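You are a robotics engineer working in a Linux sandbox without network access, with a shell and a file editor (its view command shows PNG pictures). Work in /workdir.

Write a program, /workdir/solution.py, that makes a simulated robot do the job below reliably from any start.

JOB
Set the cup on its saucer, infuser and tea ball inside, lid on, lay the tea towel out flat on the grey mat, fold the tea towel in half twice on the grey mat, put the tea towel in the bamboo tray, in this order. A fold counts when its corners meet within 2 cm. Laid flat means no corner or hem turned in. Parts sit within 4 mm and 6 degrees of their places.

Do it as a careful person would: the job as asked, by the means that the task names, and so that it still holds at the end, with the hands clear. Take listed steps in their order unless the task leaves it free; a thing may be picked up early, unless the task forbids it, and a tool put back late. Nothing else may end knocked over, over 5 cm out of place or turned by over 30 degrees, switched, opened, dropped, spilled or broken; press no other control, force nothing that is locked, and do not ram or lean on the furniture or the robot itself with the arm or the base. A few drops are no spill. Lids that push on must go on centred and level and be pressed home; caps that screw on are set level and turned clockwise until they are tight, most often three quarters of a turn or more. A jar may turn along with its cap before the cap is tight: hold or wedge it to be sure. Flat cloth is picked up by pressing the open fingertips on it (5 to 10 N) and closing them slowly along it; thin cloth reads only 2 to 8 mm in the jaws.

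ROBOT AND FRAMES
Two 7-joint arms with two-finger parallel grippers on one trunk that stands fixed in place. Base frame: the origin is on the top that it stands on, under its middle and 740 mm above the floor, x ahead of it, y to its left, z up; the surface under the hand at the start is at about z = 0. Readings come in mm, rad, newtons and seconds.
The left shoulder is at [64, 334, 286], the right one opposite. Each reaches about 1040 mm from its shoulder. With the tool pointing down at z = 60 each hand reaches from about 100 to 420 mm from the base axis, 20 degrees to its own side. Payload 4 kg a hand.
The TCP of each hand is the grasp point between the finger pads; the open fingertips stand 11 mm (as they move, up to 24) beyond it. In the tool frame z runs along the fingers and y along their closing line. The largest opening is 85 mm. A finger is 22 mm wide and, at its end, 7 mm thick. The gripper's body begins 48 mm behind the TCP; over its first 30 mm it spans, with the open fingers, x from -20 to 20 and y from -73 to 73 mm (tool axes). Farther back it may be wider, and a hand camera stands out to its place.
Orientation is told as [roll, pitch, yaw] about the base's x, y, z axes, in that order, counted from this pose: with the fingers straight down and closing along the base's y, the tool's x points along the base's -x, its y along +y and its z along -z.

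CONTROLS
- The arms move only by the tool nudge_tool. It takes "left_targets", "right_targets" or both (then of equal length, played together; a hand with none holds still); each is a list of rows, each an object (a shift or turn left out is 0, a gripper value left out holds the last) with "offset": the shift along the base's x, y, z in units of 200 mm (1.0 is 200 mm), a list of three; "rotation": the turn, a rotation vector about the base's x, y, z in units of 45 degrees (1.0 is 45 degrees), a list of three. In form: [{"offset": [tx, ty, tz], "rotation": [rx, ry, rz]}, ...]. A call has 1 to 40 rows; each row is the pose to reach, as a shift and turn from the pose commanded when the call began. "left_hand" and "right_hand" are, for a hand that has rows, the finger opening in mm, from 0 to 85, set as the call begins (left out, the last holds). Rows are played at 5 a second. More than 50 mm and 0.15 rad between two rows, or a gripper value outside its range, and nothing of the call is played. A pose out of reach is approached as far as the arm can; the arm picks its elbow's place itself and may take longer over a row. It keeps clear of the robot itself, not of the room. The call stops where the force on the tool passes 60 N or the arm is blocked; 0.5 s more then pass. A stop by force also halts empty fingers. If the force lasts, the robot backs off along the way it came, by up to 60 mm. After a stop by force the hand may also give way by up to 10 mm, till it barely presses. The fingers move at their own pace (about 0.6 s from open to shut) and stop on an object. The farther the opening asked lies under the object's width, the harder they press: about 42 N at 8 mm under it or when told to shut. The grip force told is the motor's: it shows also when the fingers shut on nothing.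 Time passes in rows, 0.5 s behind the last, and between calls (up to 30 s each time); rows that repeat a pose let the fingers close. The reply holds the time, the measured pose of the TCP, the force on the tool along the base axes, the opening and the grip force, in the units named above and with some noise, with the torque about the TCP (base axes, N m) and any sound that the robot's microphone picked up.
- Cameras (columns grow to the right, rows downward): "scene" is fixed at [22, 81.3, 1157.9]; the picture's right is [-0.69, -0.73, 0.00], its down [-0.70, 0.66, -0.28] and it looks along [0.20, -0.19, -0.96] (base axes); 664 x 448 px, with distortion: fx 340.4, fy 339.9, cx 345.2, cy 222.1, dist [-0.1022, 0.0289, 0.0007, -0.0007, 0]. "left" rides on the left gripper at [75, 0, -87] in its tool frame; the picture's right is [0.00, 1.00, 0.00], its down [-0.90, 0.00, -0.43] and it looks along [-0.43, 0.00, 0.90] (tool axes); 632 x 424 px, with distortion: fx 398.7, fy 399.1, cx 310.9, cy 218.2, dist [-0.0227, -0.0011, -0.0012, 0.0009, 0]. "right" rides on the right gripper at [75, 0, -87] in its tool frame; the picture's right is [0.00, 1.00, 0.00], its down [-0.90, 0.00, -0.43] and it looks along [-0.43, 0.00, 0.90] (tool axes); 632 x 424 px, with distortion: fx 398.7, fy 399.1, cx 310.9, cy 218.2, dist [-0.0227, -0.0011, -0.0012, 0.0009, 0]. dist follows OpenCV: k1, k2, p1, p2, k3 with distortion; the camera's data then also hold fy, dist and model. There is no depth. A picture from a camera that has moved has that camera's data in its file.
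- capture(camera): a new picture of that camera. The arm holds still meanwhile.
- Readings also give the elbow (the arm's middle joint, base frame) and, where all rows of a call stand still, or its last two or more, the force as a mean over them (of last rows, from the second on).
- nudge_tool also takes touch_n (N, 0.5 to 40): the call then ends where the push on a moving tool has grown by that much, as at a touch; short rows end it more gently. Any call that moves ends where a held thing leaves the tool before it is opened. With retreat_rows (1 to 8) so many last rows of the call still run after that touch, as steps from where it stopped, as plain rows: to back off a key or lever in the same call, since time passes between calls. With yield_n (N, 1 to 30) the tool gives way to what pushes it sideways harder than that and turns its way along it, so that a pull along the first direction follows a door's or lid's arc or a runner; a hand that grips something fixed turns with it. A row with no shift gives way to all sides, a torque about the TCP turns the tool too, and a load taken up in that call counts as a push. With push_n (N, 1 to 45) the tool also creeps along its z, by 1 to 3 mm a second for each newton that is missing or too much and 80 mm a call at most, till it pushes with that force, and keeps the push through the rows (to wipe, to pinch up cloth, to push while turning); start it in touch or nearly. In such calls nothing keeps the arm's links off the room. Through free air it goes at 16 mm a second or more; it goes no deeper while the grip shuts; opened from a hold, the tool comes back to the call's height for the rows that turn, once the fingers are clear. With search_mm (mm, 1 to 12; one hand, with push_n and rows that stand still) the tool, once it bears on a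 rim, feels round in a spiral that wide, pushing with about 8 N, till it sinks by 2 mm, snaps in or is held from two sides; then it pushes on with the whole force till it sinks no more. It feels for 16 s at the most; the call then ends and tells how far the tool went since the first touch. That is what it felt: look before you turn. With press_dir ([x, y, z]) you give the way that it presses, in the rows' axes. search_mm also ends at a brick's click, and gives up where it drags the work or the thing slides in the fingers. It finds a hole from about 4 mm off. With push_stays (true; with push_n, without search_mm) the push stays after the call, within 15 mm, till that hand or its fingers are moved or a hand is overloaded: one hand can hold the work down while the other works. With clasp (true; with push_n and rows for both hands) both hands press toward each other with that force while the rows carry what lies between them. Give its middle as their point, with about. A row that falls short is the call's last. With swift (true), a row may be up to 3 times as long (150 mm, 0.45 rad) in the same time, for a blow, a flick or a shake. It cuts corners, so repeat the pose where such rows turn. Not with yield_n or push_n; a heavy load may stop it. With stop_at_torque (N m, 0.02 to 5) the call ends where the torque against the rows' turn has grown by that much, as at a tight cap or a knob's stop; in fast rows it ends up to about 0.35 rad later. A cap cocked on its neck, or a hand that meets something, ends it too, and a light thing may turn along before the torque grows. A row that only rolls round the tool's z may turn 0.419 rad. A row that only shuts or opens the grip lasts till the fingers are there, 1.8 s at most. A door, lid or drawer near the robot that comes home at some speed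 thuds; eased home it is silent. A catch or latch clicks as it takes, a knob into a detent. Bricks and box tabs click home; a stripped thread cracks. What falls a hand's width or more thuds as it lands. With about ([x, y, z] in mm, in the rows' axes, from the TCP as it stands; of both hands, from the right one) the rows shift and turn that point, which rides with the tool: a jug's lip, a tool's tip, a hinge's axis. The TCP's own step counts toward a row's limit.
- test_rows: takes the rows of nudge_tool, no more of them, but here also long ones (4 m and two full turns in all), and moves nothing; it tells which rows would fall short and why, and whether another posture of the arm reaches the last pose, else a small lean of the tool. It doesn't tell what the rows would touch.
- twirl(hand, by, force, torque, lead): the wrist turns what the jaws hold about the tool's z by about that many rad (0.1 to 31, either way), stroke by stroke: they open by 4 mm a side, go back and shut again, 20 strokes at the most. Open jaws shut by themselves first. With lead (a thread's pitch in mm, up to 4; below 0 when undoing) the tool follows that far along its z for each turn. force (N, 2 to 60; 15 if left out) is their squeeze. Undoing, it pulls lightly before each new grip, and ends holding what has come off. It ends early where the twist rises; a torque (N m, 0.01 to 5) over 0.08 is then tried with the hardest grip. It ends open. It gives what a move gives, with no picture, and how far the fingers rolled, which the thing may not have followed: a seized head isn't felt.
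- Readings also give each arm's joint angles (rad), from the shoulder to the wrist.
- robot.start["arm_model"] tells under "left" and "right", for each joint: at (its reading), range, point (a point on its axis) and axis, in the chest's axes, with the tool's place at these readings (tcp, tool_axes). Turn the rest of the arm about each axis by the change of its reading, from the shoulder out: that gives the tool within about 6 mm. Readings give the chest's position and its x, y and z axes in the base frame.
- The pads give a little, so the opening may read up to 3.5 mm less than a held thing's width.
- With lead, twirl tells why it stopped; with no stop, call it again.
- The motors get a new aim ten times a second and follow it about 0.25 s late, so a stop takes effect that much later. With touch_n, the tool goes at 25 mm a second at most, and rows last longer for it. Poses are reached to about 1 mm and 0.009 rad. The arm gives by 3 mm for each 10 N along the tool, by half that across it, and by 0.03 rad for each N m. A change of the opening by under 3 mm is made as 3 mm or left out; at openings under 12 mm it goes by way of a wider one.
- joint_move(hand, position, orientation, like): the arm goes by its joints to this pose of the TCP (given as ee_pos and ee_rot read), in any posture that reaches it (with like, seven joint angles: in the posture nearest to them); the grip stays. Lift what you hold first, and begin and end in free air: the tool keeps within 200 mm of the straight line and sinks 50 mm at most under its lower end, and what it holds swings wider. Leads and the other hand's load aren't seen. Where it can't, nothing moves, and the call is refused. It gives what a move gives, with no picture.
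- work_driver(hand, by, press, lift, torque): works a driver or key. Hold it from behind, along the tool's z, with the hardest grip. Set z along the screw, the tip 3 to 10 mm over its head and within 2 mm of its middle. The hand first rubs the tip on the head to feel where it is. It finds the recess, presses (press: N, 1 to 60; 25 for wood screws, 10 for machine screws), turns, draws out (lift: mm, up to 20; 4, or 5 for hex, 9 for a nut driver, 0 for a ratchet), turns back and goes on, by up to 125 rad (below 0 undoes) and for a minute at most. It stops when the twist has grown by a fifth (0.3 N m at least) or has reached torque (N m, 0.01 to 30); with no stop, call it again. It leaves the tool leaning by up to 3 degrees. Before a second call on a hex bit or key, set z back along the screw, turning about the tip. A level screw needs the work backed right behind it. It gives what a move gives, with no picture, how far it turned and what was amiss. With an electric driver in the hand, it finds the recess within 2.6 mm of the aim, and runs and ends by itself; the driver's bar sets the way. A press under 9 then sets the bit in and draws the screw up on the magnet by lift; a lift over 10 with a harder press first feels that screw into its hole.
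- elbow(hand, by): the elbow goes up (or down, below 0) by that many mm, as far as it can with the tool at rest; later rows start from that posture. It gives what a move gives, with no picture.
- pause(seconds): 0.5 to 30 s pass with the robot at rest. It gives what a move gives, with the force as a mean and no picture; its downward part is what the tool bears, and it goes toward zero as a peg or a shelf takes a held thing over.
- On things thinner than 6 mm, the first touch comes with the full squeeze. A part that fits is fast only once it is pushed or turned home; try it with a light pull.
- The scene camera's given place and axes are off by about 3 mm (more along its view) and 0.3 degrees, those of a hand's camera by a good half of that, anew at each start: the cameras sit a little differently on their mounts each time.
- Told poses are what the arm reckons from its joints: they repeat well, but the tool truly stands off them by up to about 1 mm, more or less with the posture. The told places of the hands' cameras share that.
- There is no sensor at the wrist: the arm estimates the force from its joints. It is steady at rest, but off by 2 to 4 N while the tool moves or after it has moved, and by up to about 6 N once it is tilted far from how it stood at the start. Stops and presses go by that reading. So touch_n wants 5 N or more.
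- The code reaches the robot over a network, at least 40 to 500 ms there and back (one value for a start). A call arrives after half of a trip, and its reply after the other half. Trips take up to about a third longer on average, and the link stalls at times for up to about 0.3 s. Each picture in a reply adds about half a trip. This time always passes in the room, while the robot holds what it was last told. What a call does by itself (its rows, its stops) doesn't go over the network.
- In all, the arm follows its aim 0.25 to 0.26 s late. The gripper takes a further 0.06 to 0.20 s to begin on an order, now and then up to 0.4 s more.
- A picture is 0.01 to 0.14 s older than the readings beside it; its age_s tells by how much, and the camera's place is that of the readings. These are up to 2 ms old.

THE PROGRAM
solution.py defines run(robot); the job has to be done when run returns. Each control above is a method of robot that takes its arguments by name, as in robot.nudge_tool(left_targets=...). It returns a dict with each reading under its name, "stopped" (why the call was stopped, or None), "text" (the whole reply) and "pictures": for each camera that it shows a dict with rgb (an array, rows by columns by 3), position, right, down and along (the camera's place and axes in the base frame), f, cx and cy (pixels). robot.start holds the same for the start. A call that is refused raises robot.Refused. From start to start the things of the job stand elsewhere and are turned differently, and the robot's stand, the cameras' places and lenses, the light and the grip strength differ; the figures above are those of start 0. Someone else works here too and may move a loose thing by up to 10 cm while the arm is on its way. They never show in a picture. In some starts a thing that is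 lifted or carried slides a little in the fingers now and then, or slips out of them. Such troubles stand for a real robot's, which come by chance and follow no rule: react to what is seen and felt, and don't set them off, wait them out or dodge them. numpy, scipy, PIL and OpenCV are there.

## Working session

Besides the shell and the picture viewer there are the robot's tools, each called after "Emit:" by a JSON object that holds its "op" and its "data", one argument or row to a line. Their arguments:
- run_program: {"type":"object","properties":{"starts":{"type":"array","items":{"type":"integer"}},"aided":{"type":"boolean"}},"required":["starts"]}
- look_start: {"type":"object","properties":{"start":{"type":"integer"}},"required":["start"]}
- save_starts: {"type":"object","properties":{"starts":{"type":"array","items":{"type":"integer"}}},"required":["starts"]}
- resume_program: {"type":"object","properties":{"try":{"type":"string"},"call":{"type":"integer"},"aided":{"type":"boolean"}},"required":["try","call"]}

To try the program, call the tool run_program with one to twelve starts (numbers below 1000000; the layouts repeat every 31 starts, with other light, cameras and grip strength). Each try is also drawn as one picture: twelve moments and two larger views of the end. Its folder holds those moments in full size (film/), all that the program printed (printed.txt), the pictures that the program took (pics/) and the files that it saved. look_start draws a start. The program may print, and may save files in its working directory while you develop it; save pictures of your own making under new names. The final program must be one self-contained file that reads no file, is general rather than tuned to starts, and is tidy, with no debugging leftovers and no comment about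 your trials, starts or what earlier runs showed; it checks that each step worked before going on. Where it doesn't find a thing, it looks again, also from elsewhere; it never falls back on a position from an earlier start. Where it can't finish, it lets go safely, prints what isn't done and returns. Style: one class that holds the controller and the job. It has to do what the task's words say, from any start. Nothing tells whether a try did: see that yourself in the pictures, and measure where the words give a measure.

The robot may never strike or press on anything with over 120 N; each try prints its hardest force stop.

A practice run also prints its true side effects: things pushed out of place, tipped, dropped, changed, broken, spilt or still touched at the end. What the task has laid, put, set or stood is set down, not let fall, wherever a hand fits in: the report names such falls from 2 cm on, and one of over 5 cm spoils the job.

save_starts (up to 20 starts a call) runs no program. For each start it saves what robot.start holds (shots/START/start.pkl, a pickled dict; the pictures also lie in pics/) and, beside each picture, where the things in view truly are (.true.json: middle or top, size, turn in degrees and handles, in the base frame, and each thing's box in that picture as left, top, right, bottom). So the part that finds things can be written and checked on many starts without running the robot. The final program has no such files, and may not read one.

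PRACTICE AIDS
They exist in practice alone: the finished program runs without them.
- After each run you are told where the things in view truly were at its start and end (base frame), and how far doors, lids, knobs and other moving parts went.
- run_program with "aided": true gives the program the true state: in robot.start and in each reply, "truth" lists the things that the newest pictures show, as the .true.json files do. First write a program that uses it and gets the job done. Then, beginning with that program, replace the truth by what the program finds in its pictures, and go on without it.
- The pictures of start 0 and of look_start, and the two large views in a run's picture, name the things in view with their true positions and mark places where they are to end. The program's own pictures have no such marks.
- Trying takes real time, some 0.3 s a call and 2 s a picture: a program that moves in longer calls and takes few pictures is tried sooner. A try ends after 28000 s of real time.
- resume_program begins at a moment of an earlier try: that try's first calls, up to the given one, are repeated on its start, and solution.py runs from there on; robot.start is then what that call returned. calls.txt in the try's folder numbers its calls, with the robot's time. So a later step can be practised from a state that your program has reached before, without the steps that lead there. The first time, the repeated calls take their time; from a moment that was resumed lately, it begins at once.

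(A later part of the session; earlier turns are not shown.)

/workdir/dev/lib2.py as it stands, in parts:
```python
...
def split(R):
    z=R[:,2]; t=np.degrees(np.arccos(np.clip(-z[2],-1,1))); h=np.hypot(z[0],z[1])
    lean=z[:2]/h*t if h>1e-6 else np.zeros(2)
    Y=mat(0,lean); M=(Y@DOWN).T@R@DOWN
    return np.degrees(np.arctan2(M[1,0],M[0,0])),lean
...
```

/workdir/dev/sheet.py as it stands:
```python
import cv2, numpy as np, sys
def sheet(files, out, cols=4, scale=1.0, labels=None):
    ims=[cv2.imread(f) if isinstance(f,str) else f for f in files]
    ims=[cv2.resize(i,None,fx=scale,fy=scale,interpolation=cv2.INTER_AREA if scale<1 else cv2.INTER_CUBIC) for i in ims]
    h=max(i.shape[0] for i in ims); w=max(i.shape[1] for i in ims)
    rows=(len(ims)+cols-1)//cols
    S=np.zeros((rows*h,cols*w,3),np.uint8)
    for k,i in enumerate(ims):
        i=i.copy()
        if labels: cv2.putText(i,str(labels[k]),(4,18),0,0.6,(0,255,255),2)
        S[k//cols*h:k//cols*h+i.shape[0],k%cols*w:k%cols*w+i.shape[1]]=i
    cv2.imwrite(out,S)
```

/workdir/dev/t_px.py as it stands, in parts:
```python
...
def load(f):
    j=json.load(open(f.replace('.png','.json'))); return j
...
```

```bash
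cd /workdir/dev; cat p_clothvis.py harness.py z1.py xlib2.py x9.py ed.py
```

```text
    # ---------------------------------------------------------- seeing the towel

    def see_towel(self, picture, around, height=2.0):
        """Outline and corners of the towel in a picture, or None."""
        image, seen, origin = self.top_view(picture, "rgb", [around[0], around[1], height], 400)
        image = cv2.GaussianBlur(image.astype(np.float32), (0, 0), 0.8)
        hue = (np.log((image[..., 2] + 10) / (image[..., 0] + 10)) - picture["grey"] @ [-1, 1, 0]) * seen
        if (hue > 0.5).sum() < 400:
            return None
        blue = np.clip((hue - np.median(hue[hue > 0.5]) + 0.5) / 0.4, 0, 1) * seen
        mask = cv2.morphologyEx((blue > 0.35).astype(np.uint8), cv2.MORPH_OPEN, np.ones((3, 3)))
        mask = cv2.morphologyEx(mask, cv2.MORPH_CLOSE, cv2.getStructuringElement(cv2.MORPH_ELLIPSE, (15, 15)))
        ring = max(cv2.findContours(mask, cv2.RETR_EXTERNAL, cv2.CHAIN_APPROX_NONE)[0], key=cv2.contourArea)
        area = cv2.contourArea(ring, True)
        if abs(area) < 600:
            return None
        ring = ring[::int(np.sign(area)), 0].astype(float)
        ring = np.r_[ring, ring[:1]]
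        walked = np.r_[0, np.cumsum(np.linalg.norm(np.diff(ring, axis=0), axis=1))]
        ring = np.stack([np.interp(np.arange(walked[-1]), walked, ring[:, k]) for k in (0, 1)], 1)
        clear = self.sample(cv2.erode(seen.astype(np.uint8), np.ones((9, 9))), ring[None])[0] > 0
        towel = {"outline": np.c_[ring + origin[:2], np.zeros(len(ring))], "area": abs(area), "whole": clear.all(),
                 "blue": blue, "origin": origin}
        towel["centre"] = towel["outline"].mean(0)
        towel["tips"] = [self.describe_tip(towel, index) for index in self.tip_indices(towel["outline"]) if clear[index]]
        return towel

    def frame(self, towel):
        """The least rectangle round the towel: middle, axes (across and along the site) and size along them."""
        middle, size, turn = cv2.minAreaRect(towel["outline"][:, :2].astype(np.float32))
        quarters = round((self.azimuth(self.across) - turn) / 90)
        across = self.heading(turn + 90 * quarters)
        return np.r_[middle, 0.0], across, np.cross(UP, across), np.roll(size, quarters)

    def corners(self, towel):
        """Where the middle parts of the towel's four sides would meet, anticlockwise from the near left."""
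        middle, across, along, size = self.frame(towel)
        points = np.stack([(towel["outline"] - middle) @ axis for axis in (across, along)], 1)
        lines = []
        for axis, side in ((0, -1), (1, -1), (0, 1), (1, 1)):
            part = points[(side * points[:, axis] > 0) & (np.abs(points[:, 1 - axis]) < 0.36 * size[1 - axis])]
            slope, offset = np.polyfit(part[:, 1 - axis], part[:, axis], 1)
            lines.append([*np.roll([1, -slope], axis), -offset])
        meets = np.cross(lines, np.roll(lines, -1, 0))
        return middle + meets[:, :2] / meets[:, 2:] @ [across, along]

    def tip_indices(self, outline):
        """Where an anticlockwise outline, one point a mm, comes to a point."""
        ahead, behind = np.roll(outline, -20, 0) - outline, np.roll(outline, 20, 0) - outline
        angle = np.degrees(np.arctan2(self.cross(ahead, behind), (ahead * behind).sum(1))) % 360
        sharpest = np.min([np.roll(angle, k) for k in range(-10, 11)], 0)
        return np.flatnonzero((angle < 145) & (angle == sharpest))

    def describe_tip(self, towel, index):
        """A point of the outline, with a score for how well the stripes there fit a corner of the towel.

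        "odds" are the log odds that it is a corner, from that score, its sharpness and how far it stands out.
        """
        outline = towel["outline"]
        sides = [self.unit(outline[(index + 20 * way) % len(outline)] - outline[index]) for way in (1, -1)]
        tip = {"index": index, "point": outline[index], "sides": sides, "score": 0.0}
        bluntness = max(np.degrees(np.arccos(sides[0] @ sides[1])) - 92, 0)
        a, b = np.meshgrid(np.arange(2.0, 46), np.arange(2.0, 42))
        stripes = np.maximum(np.clip(4.0 - np.abs(a + 0.5 - STRIPE * LONG), 0, 2),
                             np.clip(3.6 - np.abs(b + 0.5 - STRIPE * SHORT), 0, 2))
        for span in (22, 42):
            hems = []
            for way in (1, -1):
                points = outline[(index + way * np.arange(4, span)) % len(outline)]
                middle = points.mean(0)
                along = np.linalg.svd(points - middle, full_matrices=False)[2][0]
                hems.append((middle, along * np.sign(along @ (middle - outline[index])),
                             np.abs(self.cross(points - middle, along)).max()))
            (first, ahead, bow), (second, behind, other_bow) = hems
            if self.cross(ahead, behind) < 0.88 or max(bow, other_bow) > 2.5:
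                continue
            point = first + ahead * self.cross(second - first, behind) / self.cross(ahead, behind)
            if self.gap(point, outline[index]) > 6:
                continue
            for long, short in ((ahead, behind), (behind, ahead)):
                places = point - towel["origin"] + a[..., None] * long + b[..., None] * short
                white = 1 - self.sample(towel["blue"], places)
                score = np.corrcoef(white.ravel(), stripes.ravel())[0, 1] if white.std() > 0.01 else 0.0
                if score > tip["score"]:
                    tip.update(point=point, sides=[ahead, behind], score=score)
        tip["odds"] = (8 * max(tip["score"] - 0.45, 0) - 0.05 * bluntness
                       + 0.009 * self.gap(tip["point"], towel["centre"]) - 1)
        return tip


import time, os, pickle, traceback
np.set_printoptions(suppress=True, precision=1, linewidth=200)
_LOG = open('log.txt', 'w')
def log(*a): print(*a, file=_LOG, flush=True)
_Q = np.sqrt(.5)
def UV(p): return np.array([_Q*(p[0]-p[1]), _Q*(p[0]+p[1]), p[2]])
def WW(u, v, z=0): return np.array([_Q*(u+v), _Q*(v-u), z])
class Dev(TeaService):
    def __init__(s, robot):
        s.n = 0; s.tr = robot.start.get('truth'); s.k = 0; s.things = {}; s.T0=time.time()
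        s.note_truth(robot.start)
        super().__init__(robot)
        if 'left_ee_pos' not in s.state: s.command('pause', seconds=.5)
    def note_truth(s, r):
        for x in r.get('truth') or []: s.things[x['name']] = x
    def command(s, name, **k):
        t = time.time(); r = super().command(name, **k); s.n += 1; s.note_truth(r)
        if name == 'capture':
            x = s.things.get('tea towel')
            log(f'#{s.n} cap', k['camera'], *([[UV(c).round().astype(int).tolist() for c in x['own_corners']], x['lies_open'], x['top_z']] if x and r.get('truth') else []))
        else:
            ex = [l[:90] for l in r['text'].split('\n') if not l.startswith(('left', 'right', 'chest', 'time'))]
            hs = [h for h in HANDS if h+'_targets' in k or k.get('hand') == h]
            if name in ('joint_move', 'elbow'): ex.append(r[k['hand']+'_joint angles'])
            log(f"#{s.n} t={r.get('time_s')}", name if name!='nudge_tool' else '', *[f"{h[0].upper()}{UV(s.pose(h))} tw{s.twist(h,s.pose(h)):.0f} {s.pose(h)[4:].round()} w{s.width(h)} F{np.array(r[h+'_wrist_force']).round().astype(int)}" +(f" E{UV(r['right_elbow']).round()}" if h=='right' else '') for h in hs], *ex)
        return r
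    def move(s, *a, **k):
        r = super().move(*a, **k)
        if r == 'fell short': log('   FELL SHORT', {h: UV(np.atleast_2d(p)[-1]) for h, p in a[0].items()}, {h: s.state[h+'_joint angles'] for h in a[0]})
        return r
    def see_towel(s, picture, around, *a, **k):
        t = super().see_towel(picture, around, *a, **k); s.k += 1
        if t:
            im, seen, org = s.top_view(picture, "rgb", [t['centre'][0], t['centre'][1], 2], 270)
            im = im[:, :, ::-1].copy(); im[~seen] //= 2
            px = lambda p: tuple((p-org)[:2].round().astype(int).tolist())
            x = s.things.get('tea towel'); cs = np.array(x['own_corners']) if x else np.zeros((0, 3))
            for c in cs: cv2.circle(im, px(c), 6, (0, 0, 255), 1)
            im = im[::-1].copy()
            for tip in t['tips']:
                q = px(tip['point']); q = (q[0], im.shape[0]-1-q[1]); cv2.circle(im, q, 2, (0, 255, 0), -1)
                if tip['odds'] > -1.2: cv2.putText(im, f"{tip['odds']:.1f}", q, 0, .6, (0, 255, 255), 2)
            cv2.imwrite(f'v{s.k:02d}_{s.n}.png', im)
            pickle.dump(dict(picture={k: v for k, v in picture.items() if k != 'tones'}, around=around, cs=cs, open=x and x['lies_open']), open(f'v{s.k:02d}_{s.n}.pkl', 'wb'))
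            log('   seen', s.k, 'whole', t['whole'], 'area %.3f' % (t['area']/LONG/SHORT), [(UV(p['point'])[:2].round().astype(int).tolist(), round(float(p['score']), 2)) for p in t['tips'] if p['score'] > .35])
        return t
    def truth_site(s):
        T = {x['name']: x for x in pickle.load(open('/workdir/dev/truths.pkl', 'rb'))[int(os.getcwd().split('start')[-1]) % 31]}
        s.across = s.heading(-45); s.along = s.heading(45)
        s.mat = s.block(T['grey mat']['top'], 135, (430, 270), 0, 0)
        s.tray = s.block(T['bamboo tray']['centre'], T['bamboo tray']['yaw'], (120, 120), 18, 28)
        c = np.mean([T[n]['centre'] for n in ('tall tea cup', 'tea ball')], 0); sa = np.array(T['wooden saucer']['centre'])
        lo = max(UV(sa)[0]+52, UV(c)[0]+115); hi = UV(s.tray['centre'])[0]-124
        s.site = WW((lo+hi)/2, UV(s.mat['centre'])[1]+270-196); log('site', UV(s.site))
        s.tea_tray = s.block(c, T['tall tea cup']['yaw'], (100, 100), 10, 14); s.feet = {'saucer': sa*[1,1,0], 'lid': np.r_[sa[:2], 79]}
        import json; s.grey = s.grey or {}
    def check_fold(s, t, w):
        import sys; who = sys._getframe(1).f_code.co_name
        if t: f = s.frame(t); log('   fold size', f[3], 'fill %.3f' % (t['area']/f[3].prod()), 'at', UV(f[0]), 'az %.1f' % s.azimuth(f[1]))
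        x = s.things.get('tea towel')
        if x and s.tr and t:
            c = np.array(x['own_corners'])[getattr(s, 'roles', [0,1,2,3])]; e = np.linalg.norm(c[:, None]-c[None], axis=-1)
            if who == 'fold_once': d = np.array([c[0]-c[1], c[3]-c[2]])@np.array([f[1], f[2], UP]).T; m = max(e[0, 1], e[2, 3])
            else: k = -1 if who == 'fold_again' else 1; d = (c-c.mean(0)*[1,1,0])@np.array([k*f[1], k*f[2], UP]).T; m = e.max()
            log('   TRUE', who, 'spread', round(m), d.T.round().astype(int).tolist(), x['lies_open'], x['top_z'])
        return super().check_fold(t, w)
    def lies_flat(s, t):
        r = super().lies_flat(t); x = s.things.get('tea towel')
        if s.state['time_s'] > getattr(s, 'LIMIT', 1e9) and not r: raise Trouble('time')
        if t['area'] > .85*LONG*SHORT:
            f = s.frame(t); c = s.corners(t); true = ''
            if x and s.tr:
                cs = np.array(x['own_corners']); k = [np.argmin(s.gap(cs, p)) for p in c]; s.roles = [k[i] for i in (3, 0, 1, 2)]
                true = ' '.join('%d/%d' % ((p-cs[i])@s.unit(p-f[0]), cs[i][2]) for p, i in zip(c, k))
            log('   FLAT?', r, x and x['lies_open'], s.gap(c, np.roll(c, -1, 0)).round(), UV(f[0]-s.site)[:2].round(), 'az %.0f' % s.azimuth(f[1]), 'gaps', s.gap(c[:, None], t['outline']).min(1).round(), true)
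        return r
    def see_part(s, picture, name, near, reach, loose=False):
        N = {'saucer':'wooden saucer','cup':'tall tea cup','infuser':'tea infuser','ball':'tea ball','lid':'tea cup lid'}
        r = super().see_part(picture, name, near, reach, loose); x = s.things.get(N[name])
        log('   see', name, reach, 'at', r[0], 'tilt %.1f match %.2f' % r[1:], 'err', x and r[0]-np.r_[x['centre'][:2], x['centre'][2]-PARTS[name]['height']/2], x and x['tilt'])
        return r
    def plan_site(s):
        super().plan_site(); log('site', UV(s.site), 'az %.1f' % s.azimuth(s.across), 'mat', UV(s.mat['centre']), 'tray', UV(s.tray['centre']), s.tray['yaw'])
    def note(s, t): log('!! trouble', t)
def traced(*names):
    for n in names:
        def wrap(f, n=n):
            def g(s, *a, **k):
                log('>>', n, *[x for x in a if isinstance(x, (str, int, float))]); r = f(s, *a, **k)
                if isinstance(r, (bool, float, np.floating, np.bool_)): log('<<', n, r)
                return r
            return g
        if hasattr(Dev, n): setattr(Dev, n, wrap(getattr(Dev, n)))
def run(robot):
    s = Dev(robot)
    try: experiment(s)
    except Exception: log(traceback.format_exc()); print('EXC', traceback.format_exc()[-300:])
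    log('real', round(time.time()-s.T0))
traced('find_parts','pick_up','set_down','put_back','check_stack','line_up','drag_by_corner','stretch_and_lay','pinch','pull_taut','lay_for_next_corner','lay_by_hem','search_towel','fold_once','fold_again','turn_to_tray','draw_into_tray','second_corner','best_hem_hold')
def experiment(s):
    s.LIMIT=520; s.run(); log('DONE',s.state['time_s'])
def cs(s):
    s.capture('scene'); x=s.things['tea towel']; return [UV(c).round().astype(int).tolist() for c in x['own_corners']],x['lies_open'],x['top_z']
def variant(options):
    f='/workdir/dev/counter'; n=int(open(f).read()); open(f,'w').write(str(n+1)); v=options[n%len(options)]; print('variant',v); return v
def close(s,hand,p,yaw,d=260,pitch=-10):
    o=OTHER[hand]
    s.move({o:s.retire(o)})
    s.move({hand:[s.raised(hand,120),s.view_pose(hand,p,yaw,d,pitch)]},opening=85); s.capture(hand)

def spread3(s):
    c=np.array(s.things['tea towel']['own_corners']); d=s.gap(c[:,None],c[None]); e=np.linalg.norm(c[:,None]-c[None],axis=-1)
    return 'spread %.0f 3d %.0f'%(d[d<150].max(),e[d<150].max()),[UV(p).round().astype(int).tolist() for p in c]
def greys(s):
    s.truth_site(); s.grey={k:np.array([0.02,-0.05,4.8],np.float32) for k in ('left','right','scene')}
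def tow(s, stack, inside=20, W=58, z=52, end=60, off=0, spread=False):
    middle, across, along, size = s.frame(stack); way=s.tray_way()
    pose = s.table_pose("right", s.edge_middle(stack,across) - inside*across+off*along, s.azimuth(across)-90,0)
    s.pinch({"right": pose}, W); print('w',s.width('right'),cs(s)); s.capture('right')
    def course(*places):
        return [s.make_pose("right", s.tray["centre"] + ahead * way + off*along+height * UP, s.azimuth(way)-90) for ahead, height in places]
    s.carry({"right": course((-200,15),(-150, z), (-70, z))}, step=15); print(cs(s)); s.capture('right')
    s.carry({"right": course((-10, 25), (end, 12))}, step=15); print(cs(s)); s.capture('right')
    s.let_go(["right"], 30)
    t = s.look_at_towel("right", s.tray["centre"], s.azimuth(way) - 90, 370, 14)
    print(spread3(s),s.frame(t)[3],s.things['tea towel']['top_z'],s.outside(s.tray,t['outline']).max())
def experiment(s):
    greys(s)
    t=s.see_towel(s.capture('right'),s.site_point(-40,70),10); print(cs(s))
    tow(s,t,**variant([dict(),dict(inside=14,W=46,off=15)]))
import re
class F:
    def __init__(f,n): f.n=n; f.s=open(n).read()
    def __enter__(f): return f
    def __exit__(f,t,*a):
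        if t is None: open(f.n,'w').write(f.s)
    def rep(f,a,b):
        assert f.s.count(a)==1,(f.s.count(a),a); f.s=f.s.replace(a,b)
    def method(f,name,new):
        m=re.search(r'(    @staticmethod\n)?    def '+name+r'\(.*?(?=\n    def |\n    @|\n    # ---|\Z)',f.s,re.S); assert m,name
        f.s=f.s[:m.start()]+new.lstrip('\n')+f.s[m.end()+(0 if new else 1):]
```

```bash
cd /workdir/runs; ls | tail -30; for s in 083_start*; do echo == $s; grep -E "FLAT\? True|TRUE" $s/log.txt | cut -c1-220; done; python3 - <<'E'
import pickle
T=pickle.load(open('/workdir/dev/truths.pkl','rb'))
for x in T[1]:
    if 'towel' in x['name'] or 'bamboo' in x['name'] or 'mat' in x['name']: print(x)
E
```

```text
069_start1
070_start1
071_start1
072_start1
073_start1
074_start1
075_start1
076_start1
077_start1
078_start1
079_start1
080_start1
081_start1
082_start1
083_start20
083_start22
083_start25
083_start31
083_start33
083_start35
083_start40
083_start44
083_start47
083_start55
083_start60
083_start61
084_start1
085_start1
086_start1
087_start1
== 083_start20
   FLAT? True 0.98 [291. 349. 297. 350.] [17.  9.] az -50 gaps [2. 5. 4. 7.] -3/1 -1/9 1/1 6/1
   TRUE fold_once spread 37 [[-3, -6], [-36, 3], [-7, 1]] 0.51 20.0
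   TRUE fold_again spread 25 [[2, -6, -5, 9], [13, -1, -1, -10], [1, 1, 3, 10]] 0.26 35.0
   TRUE turn_to_tray spread 27 [[2, -7, -5, 10], [13, -1, -1, -11], [1, 1, 4, 9]] 0.27 35.0
   TRUE draw_into_tray spread 50 [[-15, -15, 3, 26], [14, 3, -4, -14], [11, 9, 9, 7]] 0.27 27.0
== 083_start22
== 083_start25
   FLAT? True 0.98 [287. 350. 291. 349.] [-16. -20.] az -39 gaps [2. 5. 2. 3.] 0/17 6/16 0/9 0/1
   TRUE fold_once spread 17 [[7, 2], [3, 15], [4, 8]] 0.5 18.0
   TRUE fold_again spread 27 [[16, -7, -7, -3], [-5, -1, 5, 1], [1, 4, 6, 19]] 0.26 20.0
   TRUE turn_to_tray spread 25 [[15, -8, -7, -1], [-5, 0, 5, 0], [1, 4, 6, 19]] 0.26 19.0
   TRUE draw_into_tray spread 31 [[-4, -12, -1, 17], [-3, 2, 4, -2], [5, 18, 10, 25]] 0.26 27.0
== 083_start31
   FLAT? True 0.98 [292. 350. 297. 355.] [-2. -2.] az -45 gaps [3. 3. 7. 3.] 6/18 7/20 7/1 2/1
   TRUE fold_once spread 26 [[-6, -22], [1, -13], [0, 4]] 0.52 13.0
   TRUE fold_again spread 33 [[-2, -5, -12, 18], [-7, -2, -2, 11], [3, 3, 1, 6]] 0.26 18.0
   TRUE turn_to_tray spread 32 [[-3, -5, -11, 18], [-6, -2, -2, 10], [3, 3, 1, 6]] 0.27 18.0
   TRUE draw_into_tray spread 55 [[-17, -18, 0, 35], [-6, -2, -4, 11], [11, 14, 10, 10]] 0.28 26.0
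== 083_start33
   FLAT? True 0.98 [296. 356. 295. 353.] [-12.   4.] az -42 gaps [6. 6. 1. 3.] 12/25 7/16 3/1 6/1
   TRUE fold_once spread 9 [[-7, -9], [-4, 1], [0, 1]] 0.51 11.0
   TRUE fold_again spread 36 [[15, 1, -15, -1], [16, -8, -3, -5], [6, 1, 7, 4]] 0.27 20.0
   TRUE turn_to_tray spread 36 [[14, 2, -15, -1], [17, -9, -4, -4], [4, 1, 8, 4]] 0.27 20.0
   TRUE draw_into_tray spread 21 [[-3, -2, -8, 13], [-1, -5, 2, 4], [13, 16, 17, 14]] 0.26 26.0
== 083_start35
== 083_start40
== 083_start44
   FLAT? True 0.96 [283. 351. 291. 341.] [-12. -18.] az -40 gaps [3. 4. 6. 1.] -1/24 6/16 4/1 1/3
   TRUE fold_once spread 33 [[-6, -12], [-32, 5], [8, 6]] 0.51 15.0
   FLAT? True 0.97 [290. 351. 298. 349.] [14.  5.] az -48 gaps [2. 2. 2. 3.] -6/7 5/16 7/7 6/12
   TRUE fold_once spread 17 [[10, 3], [-3, 0], [13, 9]] 0.5 15.0
   TRUE fold_again spread 19 [[6, -8, -1, 2], [0, 8, -4, -4], [1, 1, 3, 12]] 0.27 18.0
   TRUE turn_to_tray spread 20 [[6, -9, 0, 3], [0, 8, -4, -4], [1, 1, 3, 13]] 0.27 18.0
   TRUE draw_into_tray spread 38 [[-12, -16, 10, 19], [4, 8, -5, -7], [5, 6, 8, 12]] 0.26 29.0
== 083_start47
== 083_start55
== 083_start60
== 083_start61
   FLAT? True 0.97 [292. 346. 297. 352.] [7. 2.] az -47 gaps [7. 2. 2. 2.] 10/16 0/16 4/11 0/1
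   TRUE fold_once spread 14 [[9, 1], [3, 4], [1, 14]] 0.51 15.0
   TRUE fold_again spread 25 [[14, -9, -10, 6], [-4, 4, 1, 0], [8, 10, 12, 28]] 0.26 28.0
   TRUE turn_to_tray spread 23 [[12, -8, -10, 6], [-4, 4, 1, -2], [7, 9, 11, 26]] 0.26 26.0
   TRUE draw_into_tray spread 34 [[-4, -8, -8, 21], [1, 5, 2, -9], [14, 18, 20, 28]] 0.26 28.0
{'name': 'tea towel', 'centre': [531.0, -667.0, 18.0], 'corners': [[507.0, -511.0, 1.0], [549.0, -780.0, 1.0], [617.0, -740.0, 10.0], [535.0, -508.0, 8.0]], 'top_z': 55.0, 'own_corners': [[549.0, -780.0, 1.0], [497.0, -696.0, 3.0], [507.0, -511.0, 1.0], [498.0, -713.0, 6.0]], 'lies_open': 0.2, 'box': [138, 306, 242, 354]}
{'name': 'grey mat', 'top': [300.0, -223.0, 0.0], 'size': [860.0, 540.0], 'yaw': 135.0}
{'name': 'towel basket', 'top': [629.0, -344.0, 4.0], 'size': [224.0, 224.0], 'yaw': 134.0}
{'name': 'bamboo tray', 'centre': [629.0, -344.0, 14.0], 'size': [240.0, 240.0, 28.0], 'yaw': 134.0, 'tilt': 0, 'foot_top_z': [0.0, 28.0], 'box': [238, 306, 360, 429]}
```

```bash
cd /workdir/dev; for f in x1 x2 x3 x4 x5 x6 x7 x8; do echo "=== $f"; head -c 1500 $f.py; done; cat vs2.py pics.py show4.py
```

```text
=== x1
traced('drag_by_corner','stretch_and_lay','pinch','pull_taut','lay_for_next_corner','lay_by_hem','search_towel','fold_lengthwise','fold_crosswise','put_in_tray','second_corner','best_hem_hold')
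def experiment(s):
    s.truth_site(); s.LIMIT=330
    try:
        s.put_in_tray(s.fold_crosswise(s.fold_lengthwise(s.spread_towel(s.search_towel())))); log('DONE'); print('DONE')
    except Trouble as t:
        log('!! end',t); print(t); s.put_down_towel()
=== x2
def tc(s):
    s.capture('scene'); c=np.array(s.things['tea towel']['own_corners'],float); return c
def order(s,c):
    u=np.array([UV(p) for p in c]); i=np.argsort(u[:,1]); lo=sorted(i[:2],key=lambda k:u[k,0]); hi=sorted(i[2:],key=lambda k:u[k,0]); return c[lo],c[hi]
def side(s,hand,p,yaw,d=200,pitch=25):
    s.move({hand:[s.raised(hand,120),s.view_pose(hand,p,yaw,d,pitch)]},opening=85); s.capture(hand)
def experiment(s):
    s.truth_site()
    lo,hi=order(s,tc(s))
    s.move({'left':s.retire('left')})
    # stroke right corner outward
    d=s.unit(0.5*s.across-s.along); p=lo[1]*[1,1,0]
    yaw=s.make_pose('right',p,s.azimuth(d)+90+180)[3]
    P=lambda t,z: np.r_[p+t*d+z*UP,yaw,0,0]
    s.go({'right':[P(-45,60),P(-45,4)]},opening=0)
    s.go({'right':[P(25,3),P(25,60)]},step=15)
    s.move({'right':s.retire('right')})
    d=s.unit(-0.3*s.across-s.along); p=lo[0]*[1,1,0]
    yaw=s.make_pose('left',p,135)[3]
    s.go({'left':[P(-45,160),P(-45,4)]},opening=0)
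    s.go({'left':[P(12,3),P(8,25),P(-30,60)]},step=15)
    s.survey_towel()
    lo,hi=order(s,tc(s))
    # fold 1
    a=s.unit((lo[1]-lo[0])*[1,1,0]); n=np.cross(UP,a)
    poses={h:s.make_pose(h,(c+sg*14*a+17*n)*[1,1,0],s.azimuth(a)+180) for h,c,sg in zip(HANDS,lo,(1,-1))}
    s.pinch(poses,36)
    lo2,hi=order(s,tc(s))
    st={h:s.pose(h) for h in HANDS}
    def at(h,k,f,z): 
        e=hi[k]*[1,1,0]+(1-2*k)*14*a-20*n; q=st[h].copy(); q[:3]=q[:3]*[1,1,0]*(1-f)+f*e+z*UP; return q
    s.go({h:[at(h,k,f,z) for f,z in((.08,50)=== x3
def look(s):
    t=s.survey_towel(); x=s.things['tea towel']; print([UV(c).round().astype(int).tolist() for c in x['own_corners']],x['lies_open'],x['top_z'],'area %.3f'%(t['area']/108000),[round(float(p['score']),2) for p in t['tips']]); return t
def experiment(s):
    s.truth_site(); U,V=s.across,s.along
    W,ins,mode=variant([(36,15,0),(30,11,1)])
    t=look(s); c=sorted(sorted([UV(p['point']) for p in t['tips']],key=lambda p:-p[1])[:2],key=lambda p:p[0])
    poses={'left':P(s,'left',WW(c[0][0]+14,c[0][1]-ins),135,0),'right':P(s,'right',WW(c[1][0]-14,c[1][1]-ins),135,0)}
    s.pinch(poses,W); w=s.pair_station()[2]; print(w,s.width('left'),s.width('right'))
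    S=UV(s.site); e=128-180+16
    st=lambda v,z:s.station(WW(S[0],v,z),U,w-2)
    print(s.move(s.pair_path([st(300,200),st(340,365),st(410,365),st(410,325)]),hold=1),cs(s))
    print(s.move(s.pair_path([st(280,290),st(e+45,35),st(e,4)]),step=35),cs(s))
    s.grip(HANDS,W); s.holding=set()
    if mode==1: s.move({h:s.shifted(s.pose(h),-50*V) for h in HANDS},step=12)
    s.move({h:s.shifted(s.pose(h),50*UP) for h in HANDS}); print(cs(s))
    if mode==0:
        p={h:s.pose(h) for h in HANDS}; at=lambda t,z:{h:np.r_[p[h][:3]*[1,1,0]+t*V+z*UP,p[h][3],0,0] for h in HANDS}
        path=lambda *st:{h:[x[h] for x in st] for h in HANDS}
        s.move(path(at(40,40),at(40,3)),opening=0); s.move(path(at(-35,3),at(-30,45)),step=15)
    look(s)
=== x4
def cs(s):
    s.capture('scene'); x=s.things['tea towel']; return [UV(c).round().astype(int).tolist() for c in x['own_corners']],x['lies_open'],x['top_z']
def variant(options):
    f='/workdir/dev/counter'; n=int(open(f).read()); open(f,'w').write(str(n+1)); v=options[n%len(options)]; print('variant',v); return v
def close(s,hand,p,yaw,d=260,pitch=-10):
    o=OTHER[hand]
    s.move({o:s.retire(o)})
    s.move({hand:[s.raised(hand,120),s.view_pose(hand,p,yaw,d,pitch)]},opening=85); s.capture(hand)
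def experiment(s):
    s.truth_site(); U,V=s.across,s.along
    c=cs(s); print(c); c=sorted(sorted(c[0],key=lambda p:p[1])[:2])
    L,R=[WW(p[0],p[1]) for p in c]
    # single-layer try on the cocked near hem
    poses={'left':s.table_pose('left',L+6*V+14*U,135,0),'right':s.table_pose('right',R+6*V-14*U,135,0)}
    s.go({h:s.shifted(p,150*UP) for h,p in poses.items()},opening=37)
    s.go({h:s.shifted(p,12*UP) for h,p in poses.items()})
    s.move({h:s.shifted(p,-10*UP) for h,p in poses.items()},step=5,rigid=True,touch_n=6)
    s.capture('right')
    s.grip(['right'],0,hold=1,push_n=8); s.capture('right'); s.grip(['left'],0,hold=1,push_n=8); print(s.width('left'),s.width('right'),cs(s))
    s.holding={'left','right'}
    s.move({h:s.shifted(s.pose(h),40*UP) for h in HANDS},step=20); s.capture('right'); print(cs(s))
    s.move({h:s.shifted(s.pose(h),160*UP+60*V) for h in HANDS},step=30); print(s.pull_taut()); s.capture('right'); s.capture('left'); print(cs(s))
    s.move({h:s.shifted=== x5
def fold_a(s,towel,bias=0):
    middle, across, along, _ = s.frame(towel)
    corners, poses = s.corners(towel), {}
    for hand, side, hem in zip(HANDS, (1, -1), (corners[[0,3]], corners[[1,2]])):
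        point = hem.mean(0) + 12 * side * across + bias * along
        poses[hand] = [pose for pose in s.pinch_poses(hand, point, along) if s.heading(pose[3]) @ across < 0][0]
    s.pinch(poses); print('w',s.width('left'),s.width('right'))
    width=s.pair_station()[2]
    s.carry(s.pair_path([s.station(s.site_point(0,v,z),s.across,width) for v,z in ((0,110),(60,200),(265,190),(265,165))]),step=30,hold=2)
    log(cs(s))
    s.go(s.pair_path([s.station(s.site_point(0,v,z),s.across,width) for v,z in ((150,137),(10,16),(-5,7))]),step=25)
    s.let_go(HANDS,30)
    t=s.survey_towel(s.site_point(0,85),470,6); print(spread3(s),s.frame(t)[3]); return t
def fold_b(s,sheet,lift=90,dist=146,zl=24,lean=35,bias=0,W=50,end=-115,deep=24):
    middle, across, along, size = s.frame(sheet)
    yaw = s.azimuth(along) + 180
    side = sheet["outline"][np.abs((sheet["outline"] - middle) @ across) < 20]
    spine = middle + ((side - middle) @ along).min() * along + bias * across
    right = s.table_pose("right", spine + 8 * along, yaw, -10)
    left = s.make_pose("left", spine + dist * along + zl * UP, yaw, 12)
    s.pinch({"right": right})
    s.carry({"right": s.shifted(right, lift * UP)}, step=20)
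    s.go({"left": s.view_pose('left',spine+110*along+50*UP,135+180-40,260,35)},opening=85); s.capture(=== x6
def fold_b(s,sheet,lift=90,dist=133,zl=None,pitch=20,lean=35,bias=0,W=75,end=-115,deep=41,span=152,gap=0):
    middle, across, along, size = s.frame(sheet)
    yaw = s.azimuth(along) + 180
    side = sheet["outline"][np.abs((sheet["outline"] - middle) @ across) < 20]
    spine = middle + ((side - middle) @ along).min() * along + bias * across
    right = s.table_pose("right", spine + 8 * along, yaw, -10)
    left = s.table_pose("left", spine + dist * along, yaw, pitch); left[2]+=3 if zl is None else zl
    s.pinch({"right": right})
    s.carry({"right": s.shifted(right, lift * UP)}, step=20)
    s.go({"left": [s.shifted(left, 130 * UP + 70 * along), s.shifted(left, 55 * UP+20*along), left]}, opening=W)
    s.capture('left'); print(cs(s))
    s.holding.add("left")
    s.grip(["left"], gap, hold=1); print('w',s.width('left'),s.width('right'),cs(s)); s.capture('left')
    half=span/2; line=s.site_point(0,(spine-s.site)@s.along+8+half)
    def course(*places):
        return {"left": [np.r_[line + half * s.along + (ahead + deep * laid) * s.across + (height - deep * (1 - laid)) * UP, left[3], 12, lean * roll] for ahead, height, laid, roll in places],
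                "right": [np.r_[line - half * s.along + ahead * s.across + height * UP, right[3], -10, lean * roll] for ahead, height, laid, roll in places]}
    s.carry(course(((spine - s.site) @ s.across, 160, 0, 0), (130, 158, 0, .5)), step=30, hold=3); print(cs(s)); s.capture('left')
    s.carry(course((100, 118, 0,.5), (30, 105, === x7
def finish(s,way,yaw):
    t = s.look_at_towel("right", s.tray["centre"], yaw, 370, 14)
    print(spread3(s),s.frame(t)[3],s.things['tea towel']['top_z'],s.outside(s.tray,t['outline']).max())
def to_tray(s, stack, inside=10, W=40, off=0, end=55):
    middle, across, along, size = s.frame(stack)
    back = stack["outline"][np.abs((stack["outline"] - middle) @ along - off) < 20]
    spine = middle + ((back - middle) @ across).min() * across+off*along
    pose = s.pinch_poses("right", spine + inside*across, across, W)
    pose = [p for p in pose if s.heading(p[3])@along<0][0]
    s.pinch({"right": pose}, W); print('w',s.width('right'),cs(s)); s.capture('right')
    way = s.heading(s.azimuth(s.along) + (s.tray["yaw"] - s.azimuth(s.along) + 45) % 90 - 45)
    def course(*places):
        return [s.make_pose("right", s.tray["centre"] + ahead * way - off*np.cross(UP,way)+height * UP, s.azimuth(way) + 90) for ahead, height in places]
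    s.carry({"right": [s.shifted(pose, 100 * UP + 40 * across), s.shifted(pose, 190 * UP + 110 * across)] + course((-220, 190))}, step=30, hold=2); print(cs(s)); s.capture('right')
    s.carry({"right": course((-170, 130), (-70, 110), (end-35, 50), (end, 22), (end, 10))}, step=20); print(cs(s)); s.capture('right')
    s.let_go(["right"], 40)
    finish(s,way,s.azimuth(way) + 90)
def experiment(s):
    greys(s)
    t=s.see_towel(s.capture('right'),s.site_point(-40,70),10)
    f,k=variant([('to_tray',dict(inside=22,W=62)),('to_tray',dict(inside=17,W=52,off=== x8
def tow(s, stack, inside=7, W=46, z=85, end=70, off=0, pitch=0, path=None):
    middle, across, along, size = s.frame(stack); way=s.tray_way()
    yaw=s.azimuth(across)+180
    pose = s.table_pose("right", s.edge_middle(stack,across) - inside*across+off*along, yaw,0)
    s.pinch({"right": pose}, W); print('w',s.width('right'),cs(s)); s.capture('right')
    def course(*places):
        return [s.make_pose("right", s.tray["centre"] + ahead * way + off*along+height * UP, yaw+s.wrapped(s.azimuth(way)-s.azimuth(across)),p) for ahead, height,p in places]
    s.go({'left':s.view_pose('left',s.tray['centre']-130*way+40*UP,s.azimuth(way)-75,330,45)},opening=85)
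    s.carry({"right": course((-175,z*.7,pitch),(-140, z,pitch))}, step=15); print(cs(s)); s.capture('left')
    s.carry({"right": course((-60, z,pitch))}, step=15); print(cs(s)); s.capture('left')
    s.carry({"right": course((0, 40,pitch), (end-20, 14,0),(end,12,0))}, step=15); print(cs(s)); s.capture('right')
    s.move({'right':s.shifted(s.pose('right'),-15*UP)},step=4,touch_n=5,rigid=True); s.grip(['right'],W+10,hold=2,push_n=4)
    s.let_go(["right"], W+10)
    t = s.look_at_towel("right", s.tray["centre"], s.azimuth(way) - 90, 370, 14)
    print(spread3(s),s.frame(t)[3],s.things['tea towel']['top_z'],s.outside(s.tray,t['outline']).max())
def experiment(s):
    greys(s)
    t=s.see_towel(s.capture('right'),s.site_point(40,70),10)
    tow(s,t,**variant([dict(off=-10),dict(W=38,off=-10,inside=5,z=70,pitch=20)]))
import sys,glob,cv2,numpy as np
from sheet import sheet
# vs2.py run:starts  cols scale [calls]
run,starts=sys.argv[1].split(':'); cols=int(sys.argv[2]); sc=float(sys.argv[3])
fs=[];lab=[]
for st in starts.split(','):
    sel=None
    if '@' in st: st,sel=st.split('@'); sel=sel.split('+')
    d=glob.glob(f'/workdir/runs/{run}_start{st}')[0]
    for f in sorted(glob.glob(d+'/v*.png')):
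        n=f[:-4].split('_')[-1]
        if sel is None and int(n)>4 or sel and n in sel: fs.append(f); lab.append(st+':'+n)
sheet(fs,'/workdir/dev/o.png',cols,sc,lab)
import sys,glob
from sheet import sheet
run=sys.argv[1]; 
d=glob.glob(f'/workdir/runs/{run}*')[0]
fs=sorted(glob.glob(d+'/pics/*.png'))
sel=sys.argv[2] if len(sys.argv)>2 else 'all'
if sel=='all': fs=[f for f in fs if '/000_' not in f]
elif sel in('left','right','scene'): fs=[f for f in fs if '/000_' not in f and sel in f]
elif '-' in sel:
    a,b=map(int,sel.split('-')); fs=[f for f in fs if a<=int(f.split('/')[-1][:3])<=b]
else: fs=[f for n in sel.split(',') for f in fs if int(f.split('/')[-1][:3])==int(n)]
cols=int(sys.argv[3]) if len(sys.argv)>3 else 3
sc=float(sys.argv[4]) if len(sys.argv)>4 else 1.0
sheet(fs,'/workdir/dev/o.png',cols,sc,[f.split('/')[-1][:-4] for f in fs])
import glob,sys
from sheet import sheet
n=int(sys.argv[2]); cam=sys.argv[3]
fs=[f for r in sys.argv[1].split(',') for f in sorted(glob.glob(f'../runs/{r}*/pics/*{cam}.png'))[-n:]]
sheet(fs,'o.png',n,float(sys.argv[4]) if len(sys.argv)>4 else 0.6,[f[8:12]+f.split('/')[-1][:-4] for f in fs])
```

```bash
cd /workdir/dev; for s in 20 25 33 44; do grep -E "seen" ../runs/083_start$s/log.txt | awk '{printf "%s ", $2}'; ls ../runs/083_start$s/v*.png | sed 's/.*\///' | tr '\n' ' '; echo; done; python3 - <<'E'
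import glob
from sheet import sheet
fs=[];lab=[]
for st in (20,25,33):
    g=sorted(glob.glob(f'/workdir/runs/083_start{st}/v*.png'))[-5:]
    fs+=g; lab+=[f'{st}:'+x.split('/')[-1] for x in g]
sheet(fs,'o.png',5,0.72,lab)
E
```

```text
1 2 3 4 5 6 7 8 9 10 11 12 13 v01_66.png v02_68.png v03_76.png v04_88.png v05_100.png v06_113.png v07_115.png v08_117.png v09_131.png v10_144.png v11_160.png v12_168.png v13_178.png 
1 2 3 4 5 6 7 8 9 10 11 12 13 v01_66.png v02_68.png v03_76.png v04_88.png v05_100.png v06_102.png v07_104.png v08_106.png v09_108.png v10_121.png v11_137.png v12_145.png v13_155.png 
1 2 3 4 5 6 7 8 9 10 11 12 v01_66.png v02_68.png v03_76.png v04_88.png v05_100.png v06_102.png v07_104.png v08_118.png v09_131.png v10_147.png v11_155.png v12_165.png 
1 2 3 4 5 6 7 8 9 10 11 12 13 14 15 16 17 18 19 20 21 22 23 24 25 26 27 v01_70.png v02_72.png v03_80.png v04_92.png v05_104.png v06_106.png v07_108.png v08_110.png v09_112.png v10_125.png v11_143.png v12_145.png v13_154.png v14_166.png v15_175.png v16_187.png v17_199.png v18_213.png v19_215.png v20_217.png v21_219.png v22_221.png v23_235.png v24_248.png v25_263.png v26_271.png v27_281.png 
```

View /workdir/dev/o.png

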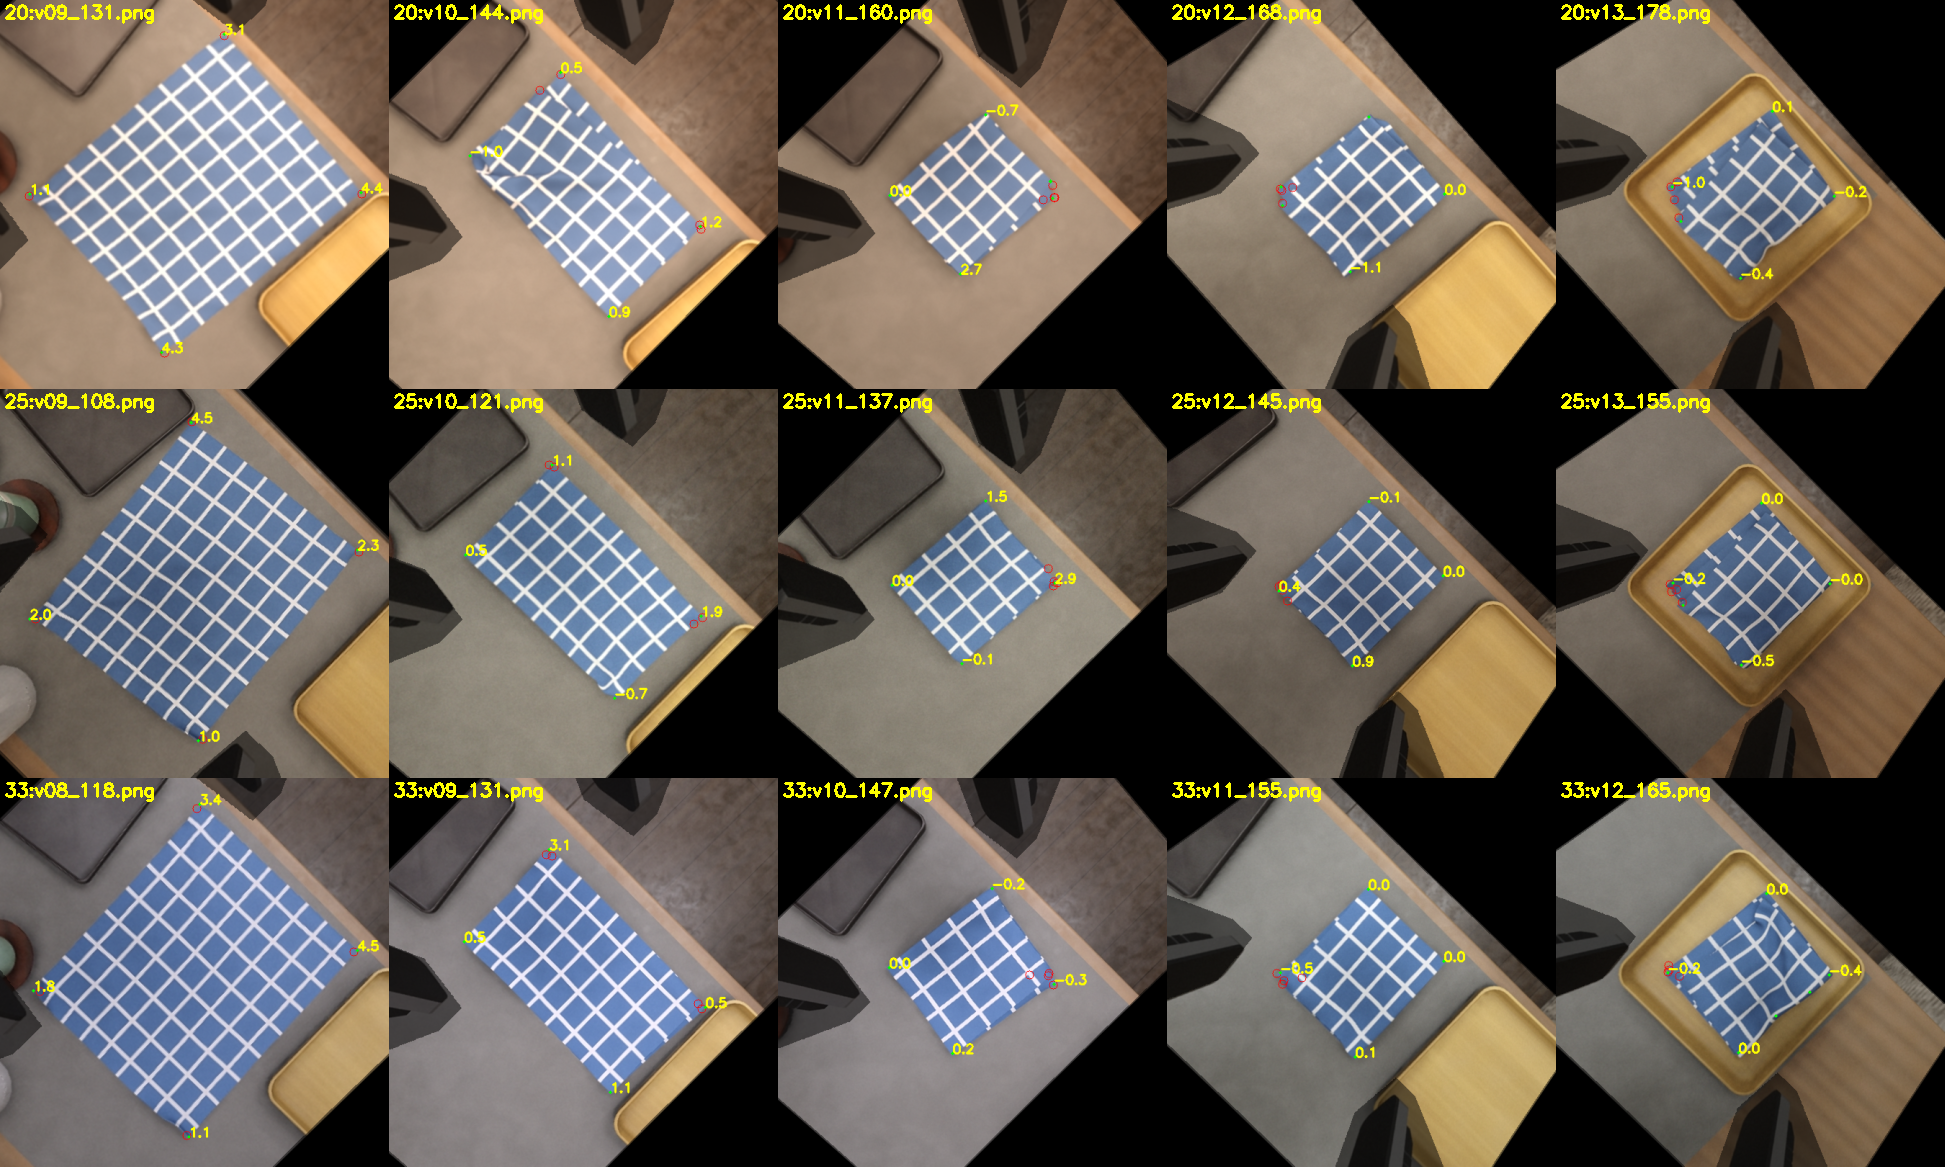

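```bash
cd /workdir/dev; for s in 35 40 47; do echo == $s; grep -E "FLAT\?" ../runs/083_start$s/log.txt | cut -c1-160; done; python3 - <<'E'
import glob
from sheet import sheet
fs=[];lab=[]
for st in (35,47):
    g=sorted(glob.glob(f'/workdir/runs/083_start{st}/v*.png'))
    print([x.split('/')[-1] for x in g])
    g=g[-8:]
    fs+=g; lab+=[f'{st}:'+x.split('/')[-1] for x in g]
sheet(fs,'o.png',4,0.85,lab)
E
```

```text
== 35
   FLAT? False 0.92 [342. 296. 334. 295.] [ 23. -25.] az -46 gaps [ 1. 36.  7. 13.] 3/9 85/3 3/6 20/1
   FLAT? False 0.99 [294. 358. 301. 355.] [-15.   6.] az -42 gaps [15.  2.  4.  3.] 33/1 1/9 3/1 5/11
   FLAT? False 0.98 [297. 357. 296. 355.] [8. 1.] az -47 gaps [ 2.  2.  4. 18.] 7/15 8/15 4/2 36/15
   FLAT? False 0.97 [295. 351. 297. 353.] [5. 6.] az -49 gaps [ 0.  2.  6. 18.] 2/11 2/10 5/2 35/17
   FLAT? False 0.98 [295. 354. 298. 345.] [9. 8.] az -46 gaps [ 3.  0.  3. 18.] -3/6 2/9 2/3 35/17
   FLAT? False 0.96 [300. 356. 286. 354.] [14. 18.] az -47 gaps [ 3.  4.  1. 17.] 0/8 6/11 11/35 33/18
   FLAT? False 0.96 [295. 350. 296. 345.] [10.  6.] az -46 gaps [ 2.  1.  4. 19.] -3/9 2/11 5/3 35/18
   FLAT? False 0.95 [292. 351. 300. 337.] [6. 5.] az -44 gaps [ 3.  2.  3. 19.] -7/12 2/10 3/6 35/19
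   FLAT? False 0.96 [286. 364. 301. 338.] [-9. 21.] az -44 gaps [ 2.  2.  3. 19.] -1/17 4/9 3/6 35/19
   FLAT? False 0.96 [291. 365. 299. 334.] [-14.  13.] az -41 gaps [ 4.  5.  3. 19.] 0/17 7/11 3/6 36/19
   FLAT? False 0.9 [297. 367. 270. 311.] [-19.   3.] az -39 gaps [ 4.  4. 11. 15.] -2/14 5/8 9/6 34/19
== 40
   FLAT? False 0.94 [250. 348. 308. 352.] [ 6. -7.] az -48 gaps [ 3. 15.  4. 15.] 19/1 30/14 -1/1 8/1
   FLAT? False 0.92 [289. 318. 294. 322.] [-6.  3.] az -46 gaps [3. 0. 4. 2.] 16/5 19/3 -1/1 -2/7
   FLAT? False 0.95 [289. 347. 289. 352.] [-16.  -6.] az -42 gaps [ 8.  1.  0. 23.] 12/1 -5/1 -3/9 43/8
   FLAT? False 0.97 [282. 350. 293. 342.] [7. 9.] az -47 gaps [ 4.  1.  1. 21.] 16/1 -1/1 -2/7 36/11
   FLAT? False 0.95 [283. 347. 290. 339.] [-9.  2.] az -43 gaps [ 3.  1.  3. 20.] 13/1 0/1 -2/8 33/13
   FLAT? False 0.95 [284. 345. 293. 338.] [-3.  4.] az -43 gaps [ 0.  1.  2. 20.] 11/1 -2/1 -1/7 33/13
== 47
   FLAT? False 0.97 [290. 354. 293. 351.] [-19.  -2.] az -41 gaps [11.  1.  5.  0.] 15/13 0/15 6/11 2/4
   FLAT? False 0.97 [294. 354. 298. 350.] [3. 5.] az -44 gaps [ 3.  2.  1. 14.] -3/13 8/14 1/1 12/2
   FLAT? False 0.95 [296. 331. 299. 347.] [-0. -1.] az -48 gaps [ 6.  1.  0. 14.] 2/1 0/1 2/1 11/2
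   FLAT? False 0.93 [293. 332. 298. 333.] [-5. -4.] az -49 gaps [ 1.  2.  3. 15.] -3/1 0/1 3/1 13/1
   FLAT? False 0.9 [292. 336. 299. 317.] [  3. -13.] az -45 gaps [ 1.  4.  2. 15.] -13/1 4/1 3/1 12/2
['v01_66.png', 'v02_68.png', 'v03_70.png', 'v04_78.png', 'v05_90.png', 'v06_95.png', 'v07_109.png', 'v08_123.png', 'v09_138.png', 'v10_152.png', 'v11_166.png', 'v12_180.png', 'v13_194.png', 'v14_208.png', 'v15_222.png', 'v16_237.png', 'v17_251.png', 'v18_261.png', 'v19_273.png', 'v20_285.png']
['v01_68.png', 'v02_70.png', 'v03_78.png', 'v04_91.png', 'v05_103.png', 'v06_105.png', 'v07_107.png', 'v08_121.png', 'v09_135.png', 'v10_150.png', 'v11_165.png', 'v12_175.png', 'v13_187.png', 'v14_199.png', 'v15_201.png', 'v16_203.png', 'v17_205.png', 'v18_220.png', 'v19_222.png', 'v20_224.png', 'v21_233.png', 'v22_245.png', 'v23_257.png']
```

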